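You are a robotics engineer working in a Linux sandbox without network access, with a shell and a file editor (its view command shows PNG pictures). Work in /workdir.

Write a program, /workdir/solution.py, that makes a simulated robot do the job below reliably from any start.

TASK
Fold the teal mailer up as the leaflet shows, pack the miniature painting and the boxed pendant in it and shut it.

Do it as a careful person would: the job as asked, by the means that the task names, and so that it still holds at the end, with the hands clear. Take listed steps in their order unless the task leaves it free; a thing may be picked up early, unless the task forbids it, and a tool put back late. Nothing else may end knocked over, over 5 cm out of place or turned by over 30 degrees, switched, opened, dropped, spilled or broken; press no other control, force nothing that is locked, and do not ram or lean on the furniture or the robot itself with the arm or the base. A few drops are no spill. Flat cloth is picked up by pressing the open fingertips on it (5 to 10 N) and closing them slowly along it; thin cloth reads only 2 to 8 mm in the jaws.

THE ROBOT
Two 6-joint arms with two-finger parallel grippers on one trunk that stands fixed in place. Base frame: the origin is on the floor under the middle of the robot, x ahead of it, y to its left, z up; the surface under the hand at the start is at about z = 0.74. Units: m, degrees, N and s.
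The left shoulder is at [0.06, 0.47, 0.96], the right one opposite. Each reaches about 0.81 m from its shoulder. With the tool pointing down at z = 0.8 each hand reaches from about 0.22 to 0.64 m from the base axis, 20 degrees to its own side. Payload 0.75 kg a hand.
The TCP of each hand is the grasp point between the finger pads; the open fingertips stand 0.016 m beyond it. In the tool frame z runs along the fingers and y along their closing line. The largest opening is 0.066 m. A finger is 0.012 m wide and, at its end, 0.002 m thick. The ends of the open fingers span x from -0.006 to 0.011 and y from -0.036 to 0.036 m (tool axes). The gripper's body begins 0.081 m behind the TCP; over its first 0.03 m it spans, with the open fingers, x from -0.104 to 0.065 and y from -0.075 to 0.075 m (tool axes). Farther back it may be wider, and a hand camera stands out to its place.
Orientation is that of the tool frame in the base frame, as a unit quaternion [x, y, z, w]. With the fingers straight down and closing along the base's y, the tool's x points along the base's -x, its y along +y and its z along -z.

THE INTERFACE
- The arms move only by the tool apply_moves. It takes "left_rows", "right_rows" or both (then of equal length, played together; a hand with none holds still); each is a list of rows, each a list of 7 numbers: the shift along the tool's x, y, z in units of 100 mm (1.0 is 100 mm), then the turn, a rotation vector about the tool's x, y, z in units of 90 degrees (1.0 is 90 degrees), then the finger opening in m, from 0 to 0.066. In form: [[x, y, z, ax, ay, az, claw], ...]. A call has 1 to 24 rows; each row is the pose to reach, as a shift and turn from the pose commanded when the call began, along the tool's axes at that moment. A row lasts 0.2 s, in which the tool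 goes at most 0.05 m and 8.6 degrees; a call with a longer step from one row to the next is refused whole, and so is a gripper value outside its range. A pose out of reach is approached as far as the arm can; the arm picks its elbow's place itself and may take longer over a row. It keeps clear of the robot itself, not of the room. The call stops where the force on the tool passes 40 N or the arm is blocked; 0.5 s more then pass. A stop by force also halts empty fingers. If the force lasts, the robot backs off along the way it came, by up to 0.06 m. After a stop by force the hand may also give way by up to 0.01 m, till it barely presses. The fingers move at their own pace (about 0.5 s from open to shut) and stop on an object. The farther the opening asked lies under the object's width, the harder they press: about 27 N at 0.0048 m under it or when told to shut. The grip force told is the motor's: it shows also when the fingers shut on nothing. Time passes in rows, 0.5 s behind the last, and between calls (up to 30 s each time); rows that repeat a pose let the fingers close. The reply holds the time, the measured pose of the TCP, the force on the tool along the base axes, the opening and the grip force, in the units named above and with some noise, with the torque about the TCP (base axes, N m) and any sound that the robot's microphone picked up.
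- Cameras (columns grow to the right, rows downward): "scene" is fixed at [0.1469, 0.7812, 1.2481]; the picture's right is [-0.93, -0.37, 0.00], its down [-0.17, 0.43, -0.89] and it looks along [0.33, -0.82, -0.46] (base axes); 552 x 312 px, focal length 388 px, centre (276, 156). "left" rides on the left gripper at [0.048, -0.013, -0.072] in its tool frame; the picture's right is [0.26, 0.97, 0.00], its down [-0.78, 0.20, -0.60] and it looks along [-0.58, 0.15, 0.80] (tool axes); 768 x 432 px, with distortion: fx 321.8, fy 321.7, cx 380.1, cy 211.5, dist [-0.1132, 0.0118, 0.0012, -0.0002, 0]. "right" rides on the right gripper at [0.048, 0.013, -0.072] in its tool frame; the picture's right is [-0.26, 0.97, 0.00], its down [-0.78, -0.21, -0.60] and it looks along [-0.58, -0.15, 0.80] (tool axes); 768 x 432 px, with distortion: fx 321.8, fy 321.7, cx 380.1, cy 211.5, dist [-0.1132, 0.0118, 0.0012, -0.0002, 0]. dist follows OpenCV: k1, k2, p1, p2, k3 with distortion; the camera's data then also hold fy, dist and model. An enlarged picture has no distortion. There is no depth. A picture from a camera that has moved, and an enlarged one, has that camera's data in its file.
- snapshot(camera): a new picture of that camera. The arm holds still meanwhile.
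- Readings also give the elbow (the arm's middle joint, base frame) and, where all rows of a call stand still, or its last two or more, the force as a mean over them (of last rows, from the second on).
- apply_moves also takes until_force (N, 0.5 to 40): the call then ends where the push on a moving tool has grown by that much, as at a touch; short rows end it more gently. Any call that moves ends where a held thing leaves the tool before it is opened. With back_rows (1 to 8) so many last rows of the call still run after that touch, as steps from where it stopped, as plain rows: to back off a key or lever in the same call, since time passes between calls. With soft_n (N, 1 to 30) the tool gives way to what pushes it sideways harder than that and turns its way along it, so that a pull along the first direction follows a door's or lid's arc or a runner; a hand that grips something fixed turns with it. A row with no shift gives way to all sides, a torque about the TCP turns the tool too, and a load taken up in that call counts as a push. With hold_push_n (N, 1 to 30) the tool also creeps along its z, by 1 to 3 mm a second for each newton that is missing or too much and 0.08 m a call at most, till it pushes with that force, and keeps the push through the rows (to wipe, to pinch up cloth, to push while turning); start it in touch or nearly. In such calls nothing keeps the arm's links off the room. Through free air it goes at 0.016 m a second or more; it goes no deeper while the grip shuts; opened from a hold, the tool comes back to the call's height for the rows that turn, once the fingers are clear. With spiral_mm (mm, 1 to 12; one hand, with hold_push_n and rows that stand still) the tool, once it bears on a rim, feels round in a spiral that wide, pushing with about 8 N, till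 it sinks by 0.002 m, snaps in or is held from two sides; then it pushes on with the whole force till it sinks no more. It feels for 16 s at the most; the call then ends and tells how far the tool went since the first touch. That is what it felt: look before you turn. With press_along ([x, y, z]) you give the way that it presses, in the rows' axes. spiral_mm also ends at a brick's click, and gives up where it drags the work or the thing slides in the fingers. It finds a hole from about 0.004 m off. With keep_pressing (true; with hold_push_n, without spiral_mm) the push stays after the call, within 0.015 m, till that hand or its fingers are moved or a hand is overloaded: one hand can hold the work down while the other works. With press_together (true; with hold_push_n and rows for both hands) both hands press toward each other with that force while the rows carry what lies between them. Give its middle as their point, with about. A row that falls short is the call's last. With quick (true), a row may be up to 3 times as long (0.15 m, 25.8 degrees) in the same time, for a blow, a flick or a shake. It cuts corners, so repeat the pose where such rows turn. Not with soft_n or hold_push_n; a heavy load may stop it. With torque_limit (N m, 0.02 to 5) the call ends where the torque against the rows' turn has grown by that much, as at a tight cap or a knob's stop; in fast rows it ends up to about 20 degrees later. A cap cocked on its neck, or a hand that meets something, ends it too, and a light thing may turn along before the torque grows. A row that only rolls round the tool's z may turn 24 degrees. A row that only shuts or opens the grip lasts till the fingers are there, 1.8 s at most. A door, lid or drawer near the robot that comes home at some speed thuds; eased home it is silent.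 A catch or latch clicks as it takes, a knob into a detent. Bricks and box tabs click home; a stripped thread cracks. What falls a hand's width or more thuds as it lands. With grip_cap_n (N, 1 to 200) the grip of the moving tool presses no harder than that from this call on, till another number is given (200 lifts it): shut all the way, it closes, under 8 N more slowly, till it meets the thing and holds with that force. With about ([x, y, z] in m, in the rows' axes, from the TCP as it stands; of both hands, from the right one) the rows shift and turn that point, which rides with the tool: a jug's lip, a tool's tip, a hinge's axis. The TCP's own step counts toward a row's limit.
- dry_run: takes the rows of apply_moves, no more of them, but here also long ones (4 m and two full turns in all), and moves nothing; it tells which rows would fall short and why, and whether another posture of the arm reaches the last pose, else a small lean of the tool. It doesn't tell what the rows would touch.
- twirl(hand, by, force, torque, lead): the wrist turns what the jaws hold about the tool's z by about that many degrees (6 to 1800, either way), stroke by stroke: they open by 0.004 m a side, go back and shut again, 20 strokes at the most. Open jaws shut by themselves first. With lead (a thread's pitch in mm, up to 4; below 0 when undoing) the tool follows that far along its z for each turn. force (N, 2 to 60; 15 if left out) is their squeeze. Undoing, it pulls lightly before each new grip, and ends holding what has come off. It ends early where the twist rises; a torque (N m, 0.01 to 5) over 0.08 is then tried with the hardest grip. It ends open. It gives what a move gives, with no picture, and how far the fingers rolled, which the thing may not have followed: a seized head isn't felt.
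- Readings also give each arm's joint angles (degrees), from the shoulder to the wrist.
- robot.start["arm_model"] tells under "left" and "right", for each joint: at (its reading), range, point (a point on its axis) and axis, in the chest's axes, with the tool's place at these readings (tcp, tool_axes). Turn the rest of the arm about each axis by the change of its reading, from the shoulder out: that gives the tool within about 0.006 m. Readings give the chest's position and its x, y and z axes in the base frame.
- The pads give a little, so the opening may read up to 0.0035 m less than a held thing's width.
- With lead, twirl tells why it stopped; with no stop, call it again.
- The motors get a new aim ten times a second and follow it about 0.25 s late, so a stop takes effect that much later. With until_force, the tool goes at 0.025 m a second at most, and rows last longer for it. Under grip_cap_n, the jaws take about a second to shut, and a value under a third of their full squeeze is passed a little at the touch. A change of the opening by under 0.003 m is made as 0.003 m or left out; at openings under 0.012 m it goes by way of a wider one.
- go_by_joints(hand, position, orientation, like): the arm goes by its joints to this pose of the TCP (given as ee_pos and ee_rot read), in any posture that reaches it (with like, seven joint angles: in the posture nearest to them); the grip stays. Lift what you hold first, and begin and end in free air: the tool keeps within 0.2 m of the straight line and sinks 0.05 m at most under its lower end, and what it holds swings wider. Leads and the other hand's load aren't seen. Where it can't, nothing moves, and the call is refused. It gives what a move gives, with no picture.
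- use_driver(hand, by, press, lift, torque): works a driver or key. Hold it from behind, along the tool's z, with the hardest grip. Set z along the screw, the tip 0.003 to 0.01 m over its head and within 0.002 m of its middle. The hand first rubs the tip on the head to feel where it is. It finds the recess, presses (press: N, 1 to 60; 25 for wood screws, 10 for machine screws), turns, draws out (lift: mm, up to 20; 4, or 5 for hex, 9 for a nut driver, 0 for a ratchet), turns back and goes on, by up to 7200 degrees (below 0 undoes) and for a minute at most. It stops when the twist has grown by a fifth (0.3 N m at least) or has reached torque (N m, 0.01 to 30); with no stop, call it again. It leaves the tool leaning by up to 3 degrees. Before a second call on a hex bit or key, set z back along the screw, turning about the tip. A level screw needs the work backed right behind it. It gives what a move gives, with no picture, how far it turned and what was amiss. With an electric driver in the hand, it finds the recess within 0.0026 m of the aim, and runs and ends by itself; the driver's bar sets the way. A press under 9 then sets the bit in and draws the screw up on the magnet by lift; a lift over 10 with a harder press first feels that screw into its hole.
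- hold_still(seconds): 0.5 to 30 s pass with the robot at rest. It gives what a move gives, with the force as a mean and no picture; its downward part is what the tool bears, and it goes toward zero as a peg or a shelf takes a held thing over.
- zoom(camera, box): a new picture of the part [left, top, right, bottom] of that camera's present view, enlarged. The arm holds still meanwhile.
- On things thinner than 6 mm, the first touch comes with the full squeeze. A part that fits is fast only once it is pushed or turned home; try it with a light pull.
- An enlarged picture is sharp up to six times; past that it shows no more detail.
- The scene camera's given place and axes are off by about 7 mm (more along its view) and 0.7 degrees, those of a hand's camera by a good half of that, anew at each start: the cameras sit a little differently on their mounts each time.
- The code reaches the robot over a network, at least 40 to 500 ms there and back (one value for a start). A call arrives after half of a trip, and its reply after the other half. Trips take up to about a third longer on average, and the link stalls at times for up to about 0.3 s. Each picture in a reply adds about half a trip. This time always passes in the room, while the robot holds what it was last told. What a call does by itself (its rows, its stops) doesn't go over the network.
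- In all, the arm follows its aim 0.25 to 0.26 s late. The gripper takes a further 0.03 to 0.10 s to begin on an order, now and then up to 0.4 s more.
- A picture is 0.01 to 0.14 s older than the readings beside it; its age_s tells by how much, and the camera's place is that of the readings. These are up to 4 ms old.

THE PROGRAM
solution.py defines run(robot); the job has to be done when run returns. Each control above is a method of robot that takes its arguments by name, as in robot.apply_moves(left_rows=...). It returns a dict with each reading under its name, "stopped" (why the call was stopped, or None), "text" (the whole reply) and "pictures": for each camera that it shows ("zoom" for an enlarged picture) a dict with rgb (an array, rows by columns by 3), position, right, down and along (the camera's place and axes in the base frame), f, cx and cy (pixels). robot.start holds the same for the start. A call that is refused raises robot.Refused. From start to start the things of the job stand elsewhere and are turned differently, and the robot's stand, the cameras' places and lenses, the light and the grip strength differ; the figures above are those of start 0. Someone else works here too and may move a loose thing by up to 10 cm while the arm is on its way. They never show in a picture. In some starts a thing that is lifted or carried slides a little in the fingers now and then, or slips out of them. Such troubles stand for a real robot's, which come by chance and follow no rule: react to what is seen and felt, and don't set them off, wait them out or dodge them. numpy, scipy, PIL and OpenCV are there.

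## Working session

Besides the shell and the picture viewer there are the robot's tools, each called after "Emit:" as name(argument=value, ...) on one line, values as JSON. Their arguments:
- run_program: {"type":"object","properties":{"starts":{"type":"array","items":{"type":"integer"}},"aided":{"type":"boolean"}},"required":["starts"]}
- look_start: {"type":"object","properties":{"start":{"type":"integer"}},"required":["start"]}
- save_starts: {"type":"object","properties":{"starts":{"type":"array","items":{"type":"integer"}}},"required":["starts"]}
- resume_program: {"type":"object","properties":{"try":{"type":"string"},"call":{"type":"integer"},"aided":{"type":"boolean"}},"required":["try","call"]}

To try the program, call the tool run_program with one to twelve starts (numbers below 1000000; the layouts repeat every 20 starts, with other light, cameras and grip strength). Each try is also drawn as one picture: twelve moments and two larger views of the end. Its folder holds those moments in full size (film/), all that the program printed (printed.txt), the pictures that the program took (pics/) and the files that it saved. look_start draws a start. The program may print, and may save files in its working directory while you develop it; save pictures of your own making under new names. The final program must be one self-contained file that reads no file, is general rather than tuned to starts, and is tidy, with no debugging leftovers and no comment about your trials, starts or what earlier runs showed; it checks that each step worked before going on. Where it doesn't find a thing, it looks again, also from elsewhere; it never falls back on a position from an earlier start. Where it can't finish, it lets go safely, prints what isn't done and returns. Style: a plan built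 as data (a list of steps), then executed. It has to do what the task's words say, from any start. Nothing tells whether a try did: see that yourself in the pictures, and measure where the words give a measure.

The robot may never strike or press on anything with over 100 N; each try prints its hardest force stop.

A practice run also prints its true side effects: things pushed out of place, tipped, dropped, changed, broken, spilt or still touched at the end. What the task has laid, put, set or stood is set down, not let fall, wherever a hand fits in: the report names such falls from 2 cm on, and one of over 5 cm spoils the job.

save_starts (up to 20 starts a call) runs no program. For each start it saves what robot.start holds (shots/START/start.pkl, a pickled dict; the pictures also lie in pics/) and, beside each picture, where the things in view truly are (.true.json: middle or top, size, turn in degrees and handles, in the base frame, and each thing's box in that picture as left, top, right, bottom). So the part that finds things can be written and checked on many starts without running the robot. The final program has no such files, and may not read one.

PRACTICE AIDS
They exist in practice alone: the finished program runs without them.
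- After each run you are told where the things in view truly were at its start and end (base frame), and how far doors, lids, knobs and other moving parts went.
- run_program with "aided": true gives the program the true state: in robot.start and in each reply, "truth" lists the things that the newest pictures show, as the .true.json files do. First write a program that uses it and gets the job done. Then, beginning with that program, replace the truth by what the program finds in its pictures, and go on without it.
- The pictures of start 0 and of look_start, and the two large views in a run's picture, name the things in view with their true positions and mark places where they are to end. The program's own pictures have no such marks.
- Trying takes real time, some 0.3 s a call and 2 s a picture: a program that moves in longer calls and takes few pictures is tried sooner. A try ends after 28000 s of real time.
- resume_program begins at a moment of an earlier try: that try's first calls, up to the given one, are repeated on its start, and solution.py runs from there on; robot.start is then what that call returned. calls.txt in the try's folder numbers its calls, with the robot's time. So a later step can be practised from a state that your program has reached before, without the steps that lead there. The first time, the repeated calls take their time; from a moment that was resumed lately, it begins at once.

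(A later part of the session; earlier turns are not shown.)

```bash
cd /workdir && ls runs | tail -12; grep -n "STEP" runs/050_start1/log.txt | cut -c1-110 | tail -8; awk '/STEP 29/{f=1} f' runs/050_start1/log.txt | cut -c1-230 | head -120
```

```text
048_start17
048_start2
048_start6
049_start2
050_start1
050_start10
050_start11
050_start14
050_start2
050_start3
050_start5
050_start8
378: 440   822 STEP 23 crease the right side True x1 [360 -9 -89] bw=88 fw=91 lbe=89 lfe=89 liw=88 low=90 lwt=
415: 480   889 STEP 24 roll the right side in True x1 [364 -5 -91] bw=89 fw=89 lbe=89 lfe=89 liw=89 low=90 lwt
441: 510   933 STEP 25 fold the right lid wing True x1 [365 -7 -91] bw=90 fw=90 lbe=89 lfe=89 liw=90 low=90 lw
470: 545   988 STEP 26 fold the left lid wing True x1 [366 -6 -91] bw=90 fw=90 lbe=89 lfe=89 liw=90 llw=95 low
500: 583  1042 STEP 27 pack the miniature painting True x1 [366 0 -94] bw=90 fw=90 lbe=89 lfe=89 liw=90 llw=95
524: 610  1073 STEP 28 pack the boxed pendant True x1 [363 -7 -91] bw=90 fw=90 lbe=89 lfe=89 liw=90 llw=95 low
540: 628  1104 STEP 29 bend the tuck flap True x1 [371 -3 -93] bw=91 fw=90 lbe=89 lfe=89 liw=90 llw=95 low=90 
632: 729  1271 STEP 30 shut the lid False x5 [477 9 -88] bw=91 fw=91 lbe=89 lfe=89 liw=91 llw=95 low=90 lwt=88
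 628  1104 STEP 29 bend the tuck flap True x1 [371 -3 -93] bw=91 fw=90 lbe=89 lfe=89 liw=90 llw=95 low=90 lwt=89 l=4 rbe=90 rfe=89 riw=89 rlw=95 row=90 rwt=91 tf=43
 628  1104 ACT shut the lid
 629  1108   mv  r [132.   8. 240.] e[-2.1 -1.8 -0.8] g66 [371 -3 -93] 
 630  1110   mv  r [ 12.   8. 240.] e[ 3.7  0.5 -0.4] g66 [371 -3 -93] 
 631  1111   mv  r [  2.   8. 198.] e[-0.2 -0.8  0.2] g66 [371 -3 -93] 
 632  1112   mv  r [  2.  -3. 178.] e[0.3 3.1 2.3] g66 f[ 0.  0. -2.] [371 -3 -93] l=8 tf=55
 633  1114   mv  r [  2.  -9. 162.] e[-0.3 -1.4 -0.1] g59 f[ 0. -0. -5.] [371 -3 -93] l=12 tf=76
 634  1114   mv  r [  2. -11. 146.] e[-0.1 -1.6 -0.1] g50 f[ 0.  0. -6.] [371 -3 -93] l=14 tf=96
 635  1116   mv  r [  2. -12. 136.] e[-0.3  0.4  0.4] g44 f[-0.  0. -6.] [371 -3 -93] l=17 tf=109
 636  1116   mv  r [  2. -17. 133.] e[-1.  -0.5 -0. ] g44 f[-0. -0. -5.] [371 -3 -93] 
 637  1118   mv  r [  2. -28. 123.] e[-0.8  1.5  2.5] g45 f[ 1. -1. -5.] [371 -3 -93] l=23
 638  1119   mv  r [  2. -38. 108.] e[-1.  -1.4 -2. ] g38 f[ 1. -1. -6.] [370 -3 -93] l=39 tf=113
 639  1120   mv  r [  2. -44.  92.] e[-1.7 -1.   0.4] g48 f[ 3. -1. -4.] [371 -3 -93] l=45 tf=108
 640  1122   mv  r [  2. -47.  78.] e[-1.7 -4.3 -1.7] g48 f[ 4. -2. -4.] [371 -3 -93] l=58 tf=103
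 641  1123   mv  r [  2. -48.  69.] e[-2.5 -1.6  3.6] g50 f[ 4. -1. -2.] [372 -3 -93] 
 642  1124   mv  r [  2. -48.  59.] e[-4.6  0.3 13.3] g51 f[ 4. -1. -4.] [374 -1 -93] 
 643  1125   mv  r [ 2. -3. 80.] e[-3.1  2.   4.4] g66 f[-0. -1. -3.] [375 -1 -93] l=67 tf=84
 644  1126   mv  r [ 2. -5. 74.] e[-3.2  0.6  0.5] g66 f[-0. -1. -4.] [374 -1 -93] l=78 tf=61
 645  1128   mv  r [ 2. -6. 66.] e[-1.5 -0.3  1.6] g66 f[ 3. -2. -3.] [373 -3 -93] l=85 tf=55
 646  1128   mv  r [ 2. -7. 62.] e[-1.5  0.5  4.9] g66 f[ 4. -2. -5.] [373 -3 -93] tf=46
 647  1130   mv  r [ 2. -7. 61.] e[-2.6  1.3  5.7] g66 f[ -0.   0. -10.] [373 -2 -93] tf=43
 649  1138   mv  r [  2.  -7. 141.] e[0.6 3.7 3.4] g66 [375 0 -93] l=53 tf=52
 650  1142   mv  r [200. -44. 170.] e[-2.8  1.5 -1.1] g66 [375 0 -93] 
 653  1142 LOOK True ['200/214', '289/308', '142/213'] [380.1   0.4 -92.9] l=51 tf=53 off [5.1 0.4 0.1] lwt 92/89 liw 87/91 llw 102/95
 653  1142 ACT shut the lid
 654  1147   mv  r [132. -74. 158.] e[ 1.1 -0.  -3.4] g66 [375 0 -93] 
 655  1148   mv  r [ 12. -74. 158.] e[-2.  -1.5  1. ] g66 [375 0 -93] 
 656  1150   mv  r [  2. -74. 116.] e[0.5 0.9 0.5] g66 [375 0 -93] 
 657  1151   mv  r [  2. -74.  98.] e[ 2.1 -0.7 -1.2] g66 f[ 0. -0. -2.] [375 0 -93] l=57 tf=59
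 658  1152   mv  r [  2. -66.  84.] e[ 2.4 -2.5 -2.7] g66 f[-2.  1. -5.] [381 -1 -92] l=63 tf=67
 659  1153   mv  r [  2. -55.  72.] e[ 2.  -0.9 -2.5] g57 f[-4.  2. -6.] [393 0 -91] l=68 tf=69
 660  1154   mv  r [  2. -48.  64.] e[ 3.5  1.4 -2.6] g54 f[-4.  3. -5.] [401 0 -90] l=72
 661  1155   mv  r [  2. -48.  59.] e[ 4.   1.1 -4.4] g51 f[-0. -0. -5.] [403 0 -90] l=79 tf=61
 662  1156   mv  r [ 2. -2. 80.] e[ 4.5  0.2 -5.3] g66 f[-0. -1. -3.] [402 0 -90] l=81
 663  1157   mv  r [ 2. -4. 74.] e[ 2.5  0.1 -1.7] g66 f[ 0. -1. -4.] [402 0 -90] l=83
 664  1158   mv  r [ 2. -6. 67.] e[1.7 1.  1.7] g66 f[-2.  0. -5.] [402 0 -90] l=86 tf=50
 665  1160   mv  r [ 2. -6. 62.] e[-0.1  2.4  5.4] g66 f[-4.  2. -8.] [403 2 -90] tf=44
 666  1161   mv  r [ 2. -6. 61.] e[-0.2  2.4  6. ] g66 f[  0.   0. -10.] [403 2 -90] tf=40
 668  1169   mv  r [  2.  -6. 141.] e[1.1 4.5 2. ] g66 [403 3 -90] l=54 tf=48
 669  1173   mv  r [203. -50. 170.] e[-0.5  1.6  1.1] g66 [403 3 -90] 
 672  1173 LOOK True ['222/249', '252/270', '216/236'] [408.8   3.7 -90.4] l=52 tf=48 off [ 5.8  0.7 -0.4] lwt 92/89 liw 87/91 llw 101/95
 672  1173 ACT shut the lid
 673  1178   mv  r [132. -76. 160.] e[ 0.5  0.4 -1.1] g66 [403 3 -90] 
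 674  1180   mv  r [ 12. -76. 160.] e[ 2.5 -1.2 -1.1] g66 [403 3 -90] 
 675  1181   mv  r [  2. -76. 118.] e[ 1.2 -1.9 -1.1] g66 [403 3 -90] 
 676  1182   mv  r [  2. -75.  96.] e[-0.8 -2.5 -0.5] g66 f[-0. -0. -2.] [403 3 -90] l=56 tf=61
 677  1184   mv  r [  2. -66.  82.] e[ 1.1 -0.2 -4.5] g66 f[-0.  0. -4.] [414 3 -88] l=64 tf=65
 678  1185   mv  r [  2. -56.  70.] e[-0.9 -1.2 -2.1] g58 f[ 1. -1. -2.] [423 3 -89] l=68 tf=69
 679  1186   mv  r [  2. -49.  63.] e[-0.8 -0.1 -0.7] g54 f[ 3. -2. -1.] [428 3 -89] l=72
 680  1187   mv  r [  2. -48.  59.] e[-0.9  1.1 -3.1] g51 f[-0. -0. -5.] [429 3 -89] l=78 tf=64
 681  1188   mv  r [ 2. -3. 80.] e[-0.8  2.  -3. ] g66 f[ 0. -1. -3.] [429 3 -89] tf=61
 682  1189   mv  r [ 2. -5. 74.] e[-1.3  0.4 -2.5] g66 f[ 0. -1. -4.] [428 4 -89] l=83
 683  1191   mv  r [ 2. -6. 66.] e[-1.4  1.5  2.4] g66 f[ 3. -3. -2.] [428 4 -89] l=85 tf=53
 684  1191   mv  r [ 2. -6. 62.] e[-1.5  1.9  6.4] g66 f[ 4. -3. -4.] [428 4 -89] tf=47
 685  1193   mv  r [ 2. -6. 61.] e[-1.5  2.3  6.3] g66 f[  0.   0. -10.] [428 4 -89] tf=39
 687  1201   mv  r [  2.  -6. 141.] e[-0.2  3.3  3. ] g66 [429 5 -89] l=54 tf=48
 688  1205   mv  r [204. -87. 170.] e[-2.7  3.8  1.5] g66 [429 5 -89] 
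 691  1205 LOOK True ['209/229', '253/263', '217/230'] [435.2   5.9 -89.4] l=52 tf=47 off [ 6.2  0.9 -0.4] lwt 92/89 liw 87/91 llw 101/95
 691  1205 ACT shut the lid
 692  1211   mv  r [132. -76. 160.] e[-0.9 -0.2 -0. ] g66 [429 5 -89] 
 693  1213   mv  r [ 12. -76. 160.] e[ 1.3  0.  -1.5] g66 [429 5 -89] 
 694  1214   mv  r [  2. -76. 118.] e[ 2.7  0.7 -1.5] g66 [429 5 -89] 
 695  1215   mv  r [  2. -75.  96.] e[ 0.9 -1.7 -1. ] g66 f[ 0. -0. -2.] [429 5 -89] l=58 tf=60
 696  1216   mv  r [  2. -67.  82.] e[-2.2 -4.7 -2.7] g66 f[-1.  1. -4.] [434 6 -90] l=64 tf=67
 697  1217   mv  r [  2. -56.  70.] e[ 0.6  0.3 -0.8] g58 f[-0.  1. -4.] [450 5 -89] l=68
 698  1218   mv  r [  2. -49.  63.] e[-1.2 -1.2 -0.2] g55 f[-0.  1. -3.] [454 6 -89] l=72
 699  1220   mv  r [  2. -48.  59.] e[-0.6 -0.1 -2.6] g52 f[ 0. -0. -5.] [455 6 -89] l=77 tf=64
 700  1221   mv  r [ 2. -3. 80.] e[-0.7 -1.1 -1.4] g66 f[ 0. -1. -3.] [454 6 -89] tf=61
 701  1222   mv  r [ 2. -5. 74.] e[-1.8 -2.  -1.3] g66 f[ 0. -1. -4.] [454 6 -89] l=83
 702  1223   mv  r [ 2. -6. 66.] e[-1.3 -1.2  2. ] g66 f[ 1. -1. -4.] [454 6 -89] l=85 tf=52
 703  1224   mv  r [ 2. -7. 62.] e[-2.  -0.   5.6] g65 f[ 1.  0. -6.] [454 6 -89] tf=44
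 704  1225   mv  r [ 2. -7. 61.] e[-2.   0.1  6.2] g65 f[  0.   0. -10.] [454 6 -89] tf=42
 706  1233   mv  r [  2.  -7. 141.] e[-0.4  2.5  3. ] g66 [454 7 -89] l=54 tf=48
 707  1237   mv  r [ 205. -117.  170.] e[-2.4  0.   1.2] g66 [454 7 -89] 
 710  1237 LOOK True ['195/222', '238/248', '247/257'] [459.9   7.6 -89.4] l=52 tf=47 off [ 5.9  0.6 -0.3] lwt 92/89 liw 87/91 llw 101/95
 710  1237 ACT shut the lid
 711  1244   mv  r [132. -76. 159.] e[-1.7 -1.1  0.4] g66 [454 7 -89] 
 712  1246   mv  r [ 12. -76. 159.] e[ 0.1 -2.1 -1.3] g66 [454 7 -89] 
 713  1246   mv  r [  2. -76. 117.] e[ 1.4 -0.1  0.3] g66 [454 7 -89] 
 714  1248   mv  r [  2. -75.  96.] e[-0.5 -0.9 -2.4] g66 f[ 0. -0. -2.] [454 7 -89] l=58 tf=62
 715  1249   mv  r [  2. -66.  81.] e[ 0.6 -0.7 -3.8] g66 f[ 1. -1. -2.] [463 7 -88] l=64 tf=66
 716  1250   mv  r [  2. -55.  70.] e[-0.6 -0.3 -2.2] g58 f[ 2. -2. -1.] [474 8 -88] l=68 tf=69
 717  1251   mv  r [  2. -48.  62.] e[-0.3 -3.2 -3. ] g55 f[ 4. -3. -1.] [476 8 -88] l=74 tf=67
 718  1252   mv  r [  2. -48.  59.] e[-0.4 -1.4 -4.8] g52 f[ 0. -0. -5.] [478 8 -88] l=79 tf=64
 719  1254   mv  r [ 2. -3. 80.] e[ 0.4  1.1 -2.7] g66 f[ 0. -1. -3.] [478 8 -88] tf=61
 720  1254   mv  r [ 2. -5. 74.] e[-0.   2.6  2.5] g66 f[-0. -1. -4.] [477 8 -88] 
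 721  1256   mv  r [ 2. -6. 67.] e[-0.4  4.5  8.8] g66 f[ 1. -1. -5.] [477 8 -88] 
 722  1256   mv  r [ 2. -6. 62.] e[-0.9  5.6 12.9] g66 f[ -0.  -0. -10.] [478 9 -88] 
 723  1257   mv  r [ 2. -6. 61.] e[-1.   6.1 13.8] g66 f[ -0.   0. -10.] [478 9 -88] 
 725  1266   mv  r [  2.  -6. 141.] e[2.3 3.4 2.2] g66 [477 9 -88] l=54
 726  1271   mv  r [ 206. -142.  170.] e[ 0.7  3.2 -1.6] g66 [477 9 -88] 
 729  1271 LOOK True ['207/254', '219/246', '249/259'] [482.7  10.1 -88.4] l=52 tf=61 off [ 5.7  1.1 -0.4] lwt 92/88 liw 87/91 llw 100/95
 729  1271 STEP 30 shut the lid False x5 [477 9 -88] bw=91 fw=91 lbe=89 lfe=89 liw=91 llw=95 low=90 lwt=88 l=54 rbe=90 rfe=89 riw=89 rlw=94 row=90 rwt=90 tf=61
```

```bash
cd /workdir && awk '/STEP 29/{f=1} f' runs/050_start14/log.txt | cut -c1-230 | head -50; ls runs/046*; 
```

```text
 725  1494 STEP 29 bend the tuck flap True x1 [356 -1 -89] bw=90 fw=90 lbe=89 lfe=89 liw=89 llw=95 low=90 lwt=90 rbe=89 rfe=89 riw=89 rlw=95 row=90 rwt=90 tf=47
 725  1494 ACT shut the lid
 726  1499   mv  r [132.  17. 240.] e[ 0.8 -1.4 -1.4] g66 [356 -1 -89] 
 727  1501   mv  r [ 12.  17. 240.] e[ 0.3 -2.9 -0.6] g66 [356 -1 -89] 
 728  1502   mv  r [  2.  17. 198.] e[2.3 4.3 1. ] g66 [356 -1 -89] 
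 729  1504   mv  r [  2.   7. 181.] e[0.8 1.9 1.1] g66 f[ 0.  0. -2.] [356 -1 -89] l=4 tf=58
 730  1505   mv  r [  2.  -0. 166.] e[0.7 0.4 0.6] g60 f[-0.  0. -5.] [356 -1 -89] l=7 tf=76
 731  1507   mv  r [  2.  -3. 150.] e[ 0.7 -0.5  0. ] g50 f[-1.  1. -6.] [356 -1 -89] l=10 tf=96
 732  1508   mv  r [  2.  -5. 140.] e[ 0.6  1.2 -0.7] g44 f[-1.  1. -6.] [356 -1 -89] l=12 tf=110
 733  1509   mv  r [  2. -16. 133.] e[0.3 0.9 0.3] g44 f[-0. -0. -5.] [356 -1 -89] l=15
 734  1510   mv  r [  2. -27. 123.] e[0.1 1.  2. ] g45 f[ 0. -0. -5.] [356 -1 -89] l=24 tf=106
 735  1512   mv  r [  2. -36. 109.] e[-0.9 -1.2 -0.6] g49 f[-0. -0. -6.] [356 -1 -89] l=36 tf=105
 736  1513   mv  r [  2. -43.  92.] e[-2.1 -2.7 -0.1] g49 f[ 0. -0. -6.] [356 -1 -89] l=47 tf=103
 737  1515   mv  r [  2. -46.  78.] e[-2.7 -5.  -4.1] g49 f[ 1. -0. -5.] [359 0 -89] l=61 tf=97
 738  1516   mv  r [  2. -47.  69.] e[ 0.2 -0.8 -2.2] g48 f[ 4. -1. -1.] [365 -3 -89] l=67 tf=91
 739  1517   mv  r [  2. -47.  59.] e[ 0.3 -2.1 -1.8] g52 f[ 4. -2. -1.] [368 -3 -89] l=74 tf=82
 740  1519   mv  r [ 2. -1. 80.] e[-0.3  0.4 -1.9] g66 f[ 0. -1. -3.] [366 -2 -89] tf=64
 741  1520   mv  r [ 2. -4. 74.] e[-1.1 -0.1 -2.1] g66 f[ 0. -1. -4.] [365 -1 -89] l=81 tf=60
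 742  1522   mv  r [ 2. -5. 67.] e[-1.   0.1  1.2] g66 f[ 2. -2. -2.] [364 -2 -89] l=85 tf=52
 743  1523   mv  r [ 2. -5. 62.] e[-0.8  1.   4.8] g66 f[ 3. -2. -4.] [364 -2 -89] tf=45
 744  1524   mv  r [ 2. -5. 61.] e[-2.   1.8  5. ] g66 f[ -0.   0. -10.] [365 0 -89] tf=40
 746  1533   mv  r [  2.  -5. 141.] e[ 0.   1.4 -0.2] g66 [363 -1 -89] l=53 tf=49
 747  1536   mv  r [196. -45. 170.] e[-3.2 -0.2  0.4] g66 [363 -1 -89] 
 750  1536 LOOK True ['208/240', '129/224', '120/209'] [370.2  -3.8 -89.4] l=91 tf=85 off [ 7.2 -2.8 -0.4] tf 85/49!! llw 99/95 rlw 98/95
 750  1536 STEP 30 shut the lid True x1 [363 -1 -89] bw=91 fw=91 lbe=89 lfe=90 liw=89 llw=95 low=90 lwt=90 l=53 rbe=90 rfe=90 riw=89 rlw=95 row=90 rwt=90 tf=49
calls.txt
film
film.png
log.pkl
pics
printed.txt
snap27.pkl
snap28.pkl
snap29.pkl
snapentry.pkl
solution.py
state27.pkl
state28.pkl
state29.pkl
```

```bash
cd /workdir && for s in 2 5; do echo "== $s"; awk '/STEP 8 /{f=1} /STEP 10 /{print; f=0} f' runs/050_start$s/log.txt | cut -c1-200 | grep -v "^.*mv .*g66 *\[.*\] *$" | tail -32; done; awk '/STEP 8 /{f=1} f' runs/050_start3/log.txt | cut -c1-200 | head -12
```

```text
== 2
 322   578   mv  l [ 97.  75. 130.] e[-0.9 -1.1 -1. ] g64 f[-0. -1.  0.] [347 24 -68] 
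 323   580   mv  l [ 97.  41. 131.] e[-0.7 -0.2 -0.4] g64 f[-0. -1.  0.] [347 24 -68] 
 324   581   mv  l [ 97.  10. 125.] e[-0.4  2.2 -0.3] g64 f[-0. -1.  0.] [347 24 -67] 
 325   582   mv  l [ 97. -19. 111.] e[-0.7  3.   0.6] g65 f[-0. -1.  0.] [347 24 -67] 
 326   583   mv  l [ 97. -44.  90.] e[-0.7  5.   1.1] g64 f[-0. -1.  0.] [347 24 -67] 
 327   584   mv  l [ 97. -53.  79.] e[-0.9  5.8  1.2] g64 f[-0. -1.  0.] [347 24 -67] llw=7 l=9
 328   585 NOTE ["left hand out of reach, approached as far as the arm can: row 1 (row 1: the arm would meet the robot's body; short by 0.007 m and 0.0 degrees)"]
 328   585   mv  l [ 96. -48.  80.] e[0. 0. 0.] g64 [347 24 -67] 
 328   585 TROUBLE fold the back wall up: a pose was out of reach
 329   586 NOTE ["left hand out of reach, approached as far as the arm can: row 1 (row 1: the arm would meet the robot's body; short by 0.006 m and 1.0 degrees)"]
 329   586   mv  l [ 96. -81.  79.] e[0. 0. 0.] g64 [347 24 -67] 
 330   586 NOTE ["left hand out of reach, approached as far as the arm can: row 1 (row 1: the arm would meet the robot's body; short by 0.006 m and 1.0 degrees)"]
 330   586   mv  l [ 96. -81.  79.] e[0. 0. 0.] g64 [347 24 -67] 
 331   589   mv  l [104. -30. 143.] e[ 3.2 -3.  -5.2] g64 [347 24 -67] bw=78
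 333   599   mv  l [176.  43. 170.] e[ 2.4 -2.9 -4.9] g64 [347 24 -67] 
 334   600   mv  [347 24 -67] 
 335   602   mv  [347 6 -68] bw=75
 337   612   mv  [347 6 -68] 
 340   612 LOOK True ['296/329', '190/215', '288/341'] [347.3   4.2 -67.7] bw=75 off [ 0.3 -1.8  0.3] lfe 0/-8 rfe 0/-8
 340   612 STEP 9 fold the back wall up True x2 [347 6 -68] bw=75 fw=84 lfe=-8 rfe=-8
 340   612 ACT draw the mailer to the middle
 342   620   mv  l [118.  -0.  63.] e[ 1.3 -2.1 -2. ] g0 r [118.   0.  63.] e[ 2.7 -3.6 -8.5] g0 [347 6 -68] 
 343   621   mv  l [118.  -0.  15.] e[ 2.  -0.2 -0.7] g0 r [118.   0.  15.] e[-0.8 -3.3 -3.2] g0 [347 6 -68] 
 344   621 LOOK True ['215/226'] [346.1   3.2 -67.9]  off [-0.9 -2.8  0.1] lfe 0/-8 rfe 0/-8
 345   623   mv  l [118.   1.   3.] e[-1.2 -0.2  0.8] g0 f[  0.   0. -12.] r [118.   2.   3.] e[-0.5 -1.2 -0. ] g0 f[  0.   0. -12.] [348 5 -68] 
 346   624   mv  l [118.   1.   3.] e[-1.9  0.3  0.8] g0 f[ -1.   5. -12.] r [118.   2.   3.] e[-0.4 -1.2 -0. ] g0 f[  1.  -5. -12.] [348 5 -68] 
 347   630   mv  l [103.  51.   3.] e[-1.1 -2.2  1.1] g0 f[ -2.   5. -12.] r [116. -37.   3.] e[ 3.  -0.6  0.3] g0 f[ -1.  -5. -12.] [356 0 -87] 
 348   631   mv  l [118.   0.   3.] e[-1.8 -1.2  1.3] g0 f[ -0.   6. -12.] r [118.  -0.   3.] e[2.9 0.3 0.4] g0 f[ -3.  -4. -12.] [356 0 -87] 
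 349   632   mv  l [118.   0.   3.] e[-0.2  2.   1.2] g0 f[ -0.   6. -12.] r [118.  -0.   3.] e[ 1.1 -2.2  0.6] g0 f[ -6.  -2. -12.] [357 1 -89] 
 350   635   mv  l [118.   0.  73.] e[1.4 0.4 0.7] g0 r [118.  -0.  73.] e[ 0.1 -0.4 -0.5] g0 [357 1 -89] 
 354   640 LOOK True ['290/330', '185/189', '204/235'] [356.9  -0.7 -88.8]  off [-0.1 -1.7  0.2] lfe 0/-8 rfe 0/-8
 354   640 STEP 10 draw the mailer to the middle True x1 [357 1 -89] bw=75 fw=84 lfe=-8 rfe=-8
== 5
 286   528 LOOK False ['103/177'] [ 357.2   16.7 -108.8]  off [ 4.2 -0.3  0.2] lfe -0/-9 rfe 0/-9!!
 286   528 TROUBLE draw the mailer to the middle: the mailer cannot be made out
 287   530   mv  l [117.  -4.  12.] e[-0.1  2.2  0.6] g0 [353 17 -109] 
 288   533   mv  l [146.  -4. 100.] e[ 1.7  0.8 -0.8] g0 [353 17 -109] 
 290   538   mv  r [120.  -2.  14.] e[-1.7 -0.3  0.8] g0 [353 17 -109] 
 291   540   mv  r [149.  -2. 100.] e[ 0.   0.6 -1.8] g0 [353 17 -109] 
 296   548 LOOK True ['282/380', '259/297', '210/239'] [ 356.9   16.9 -108.8]  off [ 3.9 -0.1  0.3] lfe -0/-9 rfe 0/-9!!
 296   548 ACT draw the mailer to the middle
 298   555   mv  l [118.  -0.  63.] e[0.5 0.5 0.9] g0 r [118.   0.  63.] e[-2.5  2.  -0.1] g0 [353 17 -109] 
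 299   557   mv  l [118.  -0.  15.] e[-0.  -0.1 -0.8] g0 r [118.   0.  15.] e[1.  0.5 0.5] g0 [353 17 -109] 
 300   557 LOOK False ['139/235'] [ 356.9   16.9 -108.8]  off [ 3.9 -0.1  0.3] lfe -0/-9 rfe 0/-9!!
 301   557 LOOK False ['100/181'] [ 356.9   16.9 -108.8]  off [ 3.9 -0.1  0.3] lfe -0/-9 rfe 0/-9!!
 302   557 LOOK False ['99/181'] [ 356.9   16.9 -108.8]  off [ 3.9 -0.1  0.3] lfe -0/-9 rfe 0/-9!!
 302   557 TROUBLE draw the mailer to the middle: the mailer cannot be made out
 303   559   mv  l [118.  -0.  14.] e[-0.9  1.8  1.5] g0 [353 17 -109] 
 304   561   mv  l [148.  -0. 100.] e[0.6 0.3 0.2] g0 [353 17 -109] 
 306   566   mv  r [119.   0.  14.] e[-0.6  0.2  0.2] g0 [353 17 -109] 
 307   568   mv  r [148.   0. 100.] e[ 0.5  0.9 -1. ] g0 [353 17 -109] 
 309   575   mv  r [217.  35. 170.] e[ 0.8 -0.7 -1. ] g64 [353 17 -109] 
 312   575 LOOK True ['285/381', '251/289', '207/239'] [ 357.1   16.9 -108.8]  off [ 4.1 -0.1  0.3] lfe -0/-9 rfe 0/-9!!
 312   575 ACT draw the mailer to the middle
 314   583   mv  l [118.   0.  63.] e[-0.9 -0.5  0. ] g0 r [118.  -0.  63.] e[-1.1  0.4  1.5] g0 [353 17 -109] 
 315   584   mv  l [118.   0.  15.] e[-0.4  0.5  1.6] g0 r [118.  -0.  15.] e[ 1.3 -0.2 -0.8] g0 [353 17 -109] 
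 316   584 LOOK True ['159/249'] [ 356.    13.4 -108.7]  off [ 3.  -3.6  0.3] lfe -0/-9 rfe 0/-9!!
 317   586   mv  l [122.   0.   3.] e[-0.9 -0.5  0.5] g0 f[  0.   0. -12.] r [114.  -0.   3.] e[0.5 0.9 0.4] g0 f[  0.   0. -12.] [353 17 -109] 
 318   588   mv  l [122.   0.   3.] e[-0.8 -0.4  0.5] g0 f[ -2.  -5. -12.] r [114.  -0.   3.] e[0.5 0.8 0.3] g0 f[  2.   5. -12.] [353 17 -109] 
 319   593   mv  l [ 99. -34.   3.] e[-0.5  0.4  1. ] g0 f[ -3.  -4. -12.] r [125.  41.   3.] e[-1.  -0.4  0.6] g0 f[  1.   5. -12.] [355 4 -93] 
 320   594   mv  l [118.   0.   3.] e[-0.6  0.1  0.8] g0 f[ -2.  -5. -12.] r [118.  -0.   3.] e[-1.1 -0.1  0.6] g0 f[  3.   5. -12.] [355 4 -93] 
 321   595   mv  l [118.   0.   3.] e[-0.8 -0.1  0.9] g0 f[ -2.  -5. -12.] r [118.  -0.   3.] e[-1.   0.1  0.5] g0 f[  3.   4. -12.] [355 4 -93] 
 322   598   mv  l [118.   0.  73.] e[ 0.6 -1.4 -2.3] g0 r [118.  -0.  73.] e[ 1.6  0.3 -1. ] g0 [355 3 -93] 
 326   603 LOOK True ['272/311', '262/294', '192/205'] [359.3   2.7 -93. ]  off [ 4.3 -0.3  0.1] lfe -0/-9 rfe 0/-9!!
 326   603 STEP 10 draw the mailer to the middle True x3 [355 3 -93] bw=73 fw=85 lfe=-9 rfe=-9
 193   412 STEP 8 lift the back wall True x1 [363 -4 -88] bw=28 fw=86 lfe=-10 rfe=-10
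 193   412 ACT fold the back wall up
 194   417   mv  l [120. -10. 120.] e[0.6 3.9 0.3] g0 [369 -2 -88 TILT 27] 
 195   421   mv  l [207. -35. 170.] e[-0.6  3.  -3.1] g66 [369 -2 -88 TILT 27] 
 198   421 LOOK False ['26/315', '14/212', '3/306'] [364.2  -4.9 -87.6]  off [-4.8 -2.9  0.4] lfe 0/-10!! rfe -0/-10!!
 199   426   mv  l [218. -75. 120.] e[-2.2 -0.7  0.2] g66 r [201. -93. 120.] e[ 0.2 -0.2 -0.6] g66 [369 -2 -88 TILT 27] 
 202   426 LOOK False ['31/282', '13/286', '11/278'] [364.2  -4.9 -87.6]  off [-4.8 -2.9  0.4] lfe 0/-10!! rfe -0/-10!!
 203   433   mv  l [244.  26. 200.] e[-0.2  0.6 -0.4] g66 r [236.   6. 200.] e[-0.7  1.7 -0.2] g66 [369 -2 -88 TILT 27] 
 206   433 LOOK False ['27/307', '28/245', '34/245'] [364.2  -4.9 -87.6]  off [-4.8 -2.9  0.4] lfe 0/-10!! rfe -0/-10!!
 206   433 TROUBLE fold the back wall up: the mailer cannot be made out
 209   433 LOOK False ['24/321', '30/247', '36/246'] [364.2  -4.9 -87.6]  off [-4.8 -2.9  0.4] lfe 0/-10!! rfe -0/-10!!
 210   442   mv  l [218. -75. 120.] e[-0.2  0.4 -0.4] g66 r [201. -93. 120.] e[ 2.5  1.2 -1.8] g66 [369 -2 -88 TILT 27] 
```

```bash
cd /workdir && for s in 2 5; do echo "== $s"; awk '/STEP 3 /{f=1} /STEP 4 /{print; f=0} f' runs/050_start$s/log.txt | cut -c1-220 | grep -E "LOOK|TROUBLE|NOTE|STEP| f\[" | cut -c1-190 | awk 'NR<=60' | grep -vE "f\[ *-?0\. +-?0\. -12\.\]"; grep PLACES runs/050_start$s/log.txt; done
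```

```text
== 2
  69    98 STEP 3 move the boxed pendant out of the way True x1 [333 111 -152] 
  73   106 LOOK True ['231/239'] [ 333.   109.7 -152. ]  off [-0.  -1.3 -0. ]
  75   109   mv  l [118. -35.   3.] e[ 0.  -1.9  0.5] g0 f[ -4.  -3. -12.] r [ 55. 150.   3.] e[ 0.1  0.4 -0.5] g0 f[ -3.   4. -12.] [334 111 -152] 
  76   112   mv  l [ 15. -96.   3.] e[4.8 3.3 1.1] g0 f[ -5.  -2. -12.] r [ 21. 154.   3.] e[-3.   0.8 -0.2] g0 f[ -5.  -1. -12.] [299 98 -126] 
  77   113   mv  l [118. -35.   3.] e[0.9 4.2 1.2] g0 f[ -2.  -9. -12.] r [ 55. 150.   3.] e[-2.3  2.4 -0.2] g0 f[ -1.   2. -12.] [299 98 -126] 
  78   115   mv  l [118. -35.   3.] e[-0.6  1.4  1. ] g0 f[ -1. -13. -12.] r [ 55. 150.   3.] e[-2.4  2.3 -0.2] g0 f[  3.   1. -12.] [298 98 -126] 
  84   125 LOOK True ['268/274', '174/180', '182/190'] [ 297.1   95.7 -125.5]  off [-0.9 -1.3 -0.4]
  88   133 LOOK True ['199/204'] [ 296.8   95.9 -125.5]  off [-1.2 -1.1 -0.4]
  90   137   mv  l [118.  35.   3.] e[-0.6 -0.3  0.6] g0 f[ -2.  -5. -12.] r [103.  76.   3.] e[ 0.3  0.5 -0.2] g0 f[  5.   2. -12.] [299 97 -126] 
  91   140   mv  l [ 72. -45.   3.] e[1.8 0.6 1. ] g0 f[ -5.  -3. -12.] r [ 87. 114.   3.] e[-0.5  0.3  0. ] g0 f[ -3.   4. -12.] [271 75 -97] 
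  92   141   mv  l [118.  35.   3.] e[ 0.5 -0.1  1.2] g0 f[ -4.  -4. -12.] r [103.  76.   3.] e[-0.3  1.4 -0.2] g0 f[  0.   5. -12.] [271 74 -97] 
  93   142   mv  l [118.  35.   3.] e[-2.3 -2.   1.5] g0 f[ -6.  -3. -12.] r [103.  76.   3.] e[-0.5  1.7 -0.2] g0 f[  1.   4. -12.] [270 74 -96] 
  99   151 LOOK True ['288/299', '158/166', '219/233'] [271.   73.4 -96.3]  off [ 0.  -1.6 -0.2]
 103   160 LOOK True ['205/226'] [270.8  73.3 -96.3]  off [-0.2 -1.7 -0.2]
 105   164   mv  l [103.  76.   3.] e[ 1.3 -2.5  0.7] g0 f[ -0.  -5. -12.] r [118.  35.   3.] e[ 1.2  0.1 -0.1] g0 f[  2.  -5. -12.] [272 75 -96] 
 106   169   mv  l [101.  89.   3.] e[1.1 1.4 0.9] g0 f[  0.   5. -12.] r [112. 160.   3.] e[ 1.1 -0.4 -0.1] g0 f[ -1.   5. -12.] [339 48 -72] 
 107   170   mv  l [103.  76.   3.] e[-0.   2.6  0.6] g0 f[ -3.   5. -12.] r [118.  35.   3.] e[ 1.2  0.5 -0.1] g0 f[  1.   6. -12.] [340 48 -72] 
 108   170   mv  l [103.  76.   3.] e[-0.2  2.9  0.5] g0 f[ -3.   4. -12.] r [118.  35.   3.] e[ 1.3  0.7 -0.1] g0 f[  1.   6. -12.] [340 48 -72] 
 114   180 LOOK True ['322/334', '185/198', '260/265'] [340.1  46.3 -71.7]  off [ 0.1 -1.7  0.3]
 117   187 LOOK True ['259/271'] [340.3  45.6 -71.7]  off [ 0.3 -2.4  0.3]
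 119   190   mv  l [104.  76.   3.] e[ 1.6 -2.2  0.8] g0 f[  2.  -5. -12.] r [117. -35.   3.] e[-0.2 -2.2 -0.2] g0 f[ -1.  -5. -12.] [341 48 -72] 
 120   195 NOTE ['stopped in row 18 (right hand): the force on the tool passed its limit at 40 N (the readings are from after the stop); the commanded pose is now the measured one']
 120   195 TROUBLE lay the mailer straight: stopped in row 18 (right hand): the force on the tool passed its limit at 40 N (the readings are from after the stop); the commanded pose is now t
 129   211 LOOK True ['286/296', '191/202', '208/214'] [299.2  43.2 -70.2]  off [-0.8 -0.8 -0.2]
 133   219 LOOK True ['221/230'] [299.6  42.7 -70.2]  off [-0.4 -1.3 -0.2]
 135   223   mv  l [104.  76.   3.] e[-0.4 -1.7  0.9] g0 f[  2.  -5. -12.] r [117.  -0.   3.] e[ 0.2 -0.9 -0.1] g0 f[ -2.  -5. -12.] [301 46 -70] 
 136   228   mv  l [ 91. 107.   3.] e[1.5 1.  1. ] g0 f[ -2.   5. -12.] r [134.  43.   3.] e[1.4 1.1 0.1] g0 f[  2.   5. -12.] [342 44 -67] 
 137   229   mv  l [103.  76.   3.] e[0.4 3.2 0.9] g0 f[ -5.   5. -12.] r [118.   0.   3.] e[ 2.2  2.3 -0. ] g0 f[  2.   5. -12.] [344 45 -68] 
 138   230   mv  l [103.  76.   3.] e[0.3 3.4 0.9] g0 f[ -5.   5. -12.] r [118.   0.   3.] e[ 2.2  2.4 -0.1] g0 f[  2.   3. -12.] [344 45 -68] 
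 143   238 LOOK True ['302/312', '185/199', '235/242'] [343.2  43.  -67.7]  off [-0.8 -2.   0.3]
 143   238 STEP 4 lay the mailer straight True x5 [344 45 -68] 
  24    47 PLACES -1 0.16 {'flat': array([340. ,  40. , -67.1]), 'home': array([355.,   0., -90.])}
== 5
  68   101 STEP 3 move the boxed pendant out of the way True x1 [317 -62 -113] 
  72   110 LOOK True ['269/289'] [ 320.2  -63.  -113.4]  off [ 3.2 -1.  -0.4]
  74   114   mv  l [118. -35.   3.] e[-1.  -1.9  1. ] g0 f[  0.  -5. -12.] r [103.  76.   3.] e[ 1.1 -2.8  0.5] g0 f[ -1.  -5. -12.] [317 -62 -113] 
  75   119   mv  l [183. -45.   3.] e[-2.   2.   0.9] g0 f[  4.   4. -12.] r [25. 89.  3.] e[2.5 4.2 0.5] g0 f[ -4.   4. -12.] [352 -8 -107] 
  76   121   mv  l [118. -35.   3.] e[-1.7  2.2  0.7] g0 f[  5.   2. -12.] r [103.  76.   3.] e[2.3 4.6 0.4] g0 f[ -5.   4. -12.] [353 -8 -107] 
  77   122   mv  l [118. -35.   3.] e[-0.9  2.4  0.9] g0 f[  7.  -1. -12.] r [103.  76.   3.] e[1.4 5.  0.6] g0 f[ -7.   4. -12.] [353 -7 -107] 
  82   130 LOOK True ['330/340', '233/239', '219/228'] [ 357.    -8.4 -107.1]  off [ 4.  -1.4 -0.1]
  85   137 LOOK True ['254/279'] [ 356.4   -8.6 -107.1]  off [ 3.4 -1.6 -0.1]
  87   141   mv  l [118. -34.   3.] e[-1.6 -2.   0.6] g0 f[ -1.  -5. -12.] r [118.  35.   3.] e[ 1.8 -1.7  0.3] g0 f[  1.  -5. -12.] [354 -8 -107] 
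  88   146   mv  l [124. -43.   3.] e[-0.6  2.1  0.5] g0 f[  2.   5. -12.] r [112.  26.   3.] e[1.4 2.1 0.4] g0 f[ -2.   5. -12.] [356 -2 -107] 
  89   147   mv  l [118. -35.   3.] e[-0.4  2.5  0.5] g0 f[  3.   3. -12.] r [118.  35.   3.] e[1.2 2.8 0.4] g0 f[ -3.   5. -12.] [356 -2 -107] 
  90   149   mv  l [118. -35.   3.] e[-0.3  2.7  0.4] g0 f[  5.   1. -12.] r [118.  35.   3.] e[1.  3.2 0.4] g0 f[ -4.   5. -12.] [356 -2 -107] 
  95   156 LOOK True ['330/342', '232/240', '224/232'] [ 360.4   -2.9 -107.4]  off [ 3.4 -0.9 -0.4]
  98   163 LOOK True ['264/273'] [ 360.    -3.2 -107.3]  off [ 3.  -1.2 -0.3]
 100   167   mv  l [118. -35.   3.] e[-0.6  0.9  0.8] g0 f[ -2.  -5. -12.] r [118.  35.   3.] e[-0.7 -1.9  0.6] g0 f[  2.  -5. -12.] [357 -2 -107] 
 101   173   mv  l [118. -46.   3.] e[0.2 0.8 0.8] g0 f[  2.   5. -12.] r [118.  25.   3.] e[1.  2.9 0.6] g0 f[ -2.   5. -12.] [354 0 -107] 
 102   173   mv  l [118. -35.   3.] e[0.3 1.  0.8] g0 f[  1.   5. -12.] r [118.  35.   3.] e[0.9 3.2 0.6] g0 f[ -3.   5. -12.] [354 0 -107] 
 103   174   mv  l [118. -35.   3.] e[0.3 1.1 0.8] g0 f[  1.   5. -12.] r [118.  35.   3.] e[0.9 3.4 0.6] g0 f[ -3.   4. -12.] [354 0 -107] 
 108   182 LOOK True ['329/341', '232/237', '220/230'] [ 358.1   -1.5 -107. ]  off [ 4.1 -1.5  0. ]
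 111   189 LOOK True ['260/280'] [ 357.4   -1.6 -107. ]  off [ 3.4 -1.6  0. ]
 113   193   mv  l [118. -34.   3.] e[-1.1 -2.9  0.8] g0 f[ -2.  -5. -12.] r [118.  36.   3.] e[ 0.5 -0.5  0.3] g0 f[  2.  -5. -12.] [354 0 -107] 
 114   198   mv  l [118. -42.   3.] e[1.1 0.9 0.7] g0 f[  2.   5. -12.] r [119.  27.   3.] e[0.3 2.2 0.4] g0 f[ -2.   5. -12.] [353 0 -107] 
 115   199   mv  l [118. -35.   3.] e[1.2 1.2 0.6] g0 f[  1.   5. -12.] r [118.  35.   3.] e[0.2 2.5 0.3] g0 f[ -2.   5. -12.] [354 0 -107] 
 116   200   mv  l [118. -35.   3.] e[1.3 1.8 0.7] g0 f[  0.   6. -12.] r [118.  35.   3.] e[0.3 2.8 0.6] g0 f[ -1.   4. -12.] [354 0 -107] 
 121   208 LOOK True ['330/342', '234/238', '223/229'] [ 358.2   -0.6 -107.3]  off [ 4.2 -1.6 -0.2]
 124   215 LOOK True ['259/277'] [ 357.5   -0.7 -107.2]  off [ 3.5 -1.7 -0.2]
 126   219   mv  l [118. -34.   3.] e[-0.4 -1.2  0.6] g0 f[ -2.  -5. -12.] r [118.  36.   3.] e[ 0.3 -1.   0.4] g0 f[  2.  -5. -12.] [354 1 -107] 
 127   224   mv  l [116. -42.   3.] e[2.8 2.6 0.7] g0 f[  2.   5. -12.] r [120.  28.   3.] e[0.8 4.8 0.6] g0 f[ -2.   5. -12.] [351 2 -108] 
 128   225   mv  l [118. -35.   3.] e[2.9 2.9 0.6] g0 f[  1.   5. -12.] r [118.  35.   3.] e[0.7 5.3 0.5] g0 f[ -2.   4. -12.] [352 2 -108] 
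 129   226   mv  l [118. -35.   3.] e[2.4 3.4 0.6] g0 f[  0.   4. -12.] r [118.  35.   3.] e[0.8 5.4 0.5] g0 f[ -1.   3. -12.] [352 2 -108] 
 134   234 LOOK True ['317/331', '222/231', '217/225'] [ 355.7    0.7 -108.2]  off [ 3.7 -1.3 -0.2]
 134   234 STEP 4 lay the mailer straight True x5 [352 2 -108] 
  24    49 PLACES 1 0.16 {'flat': array([ 350. ,    0. , -107.2]), 'home': array([355.,   0., -90.])}
```

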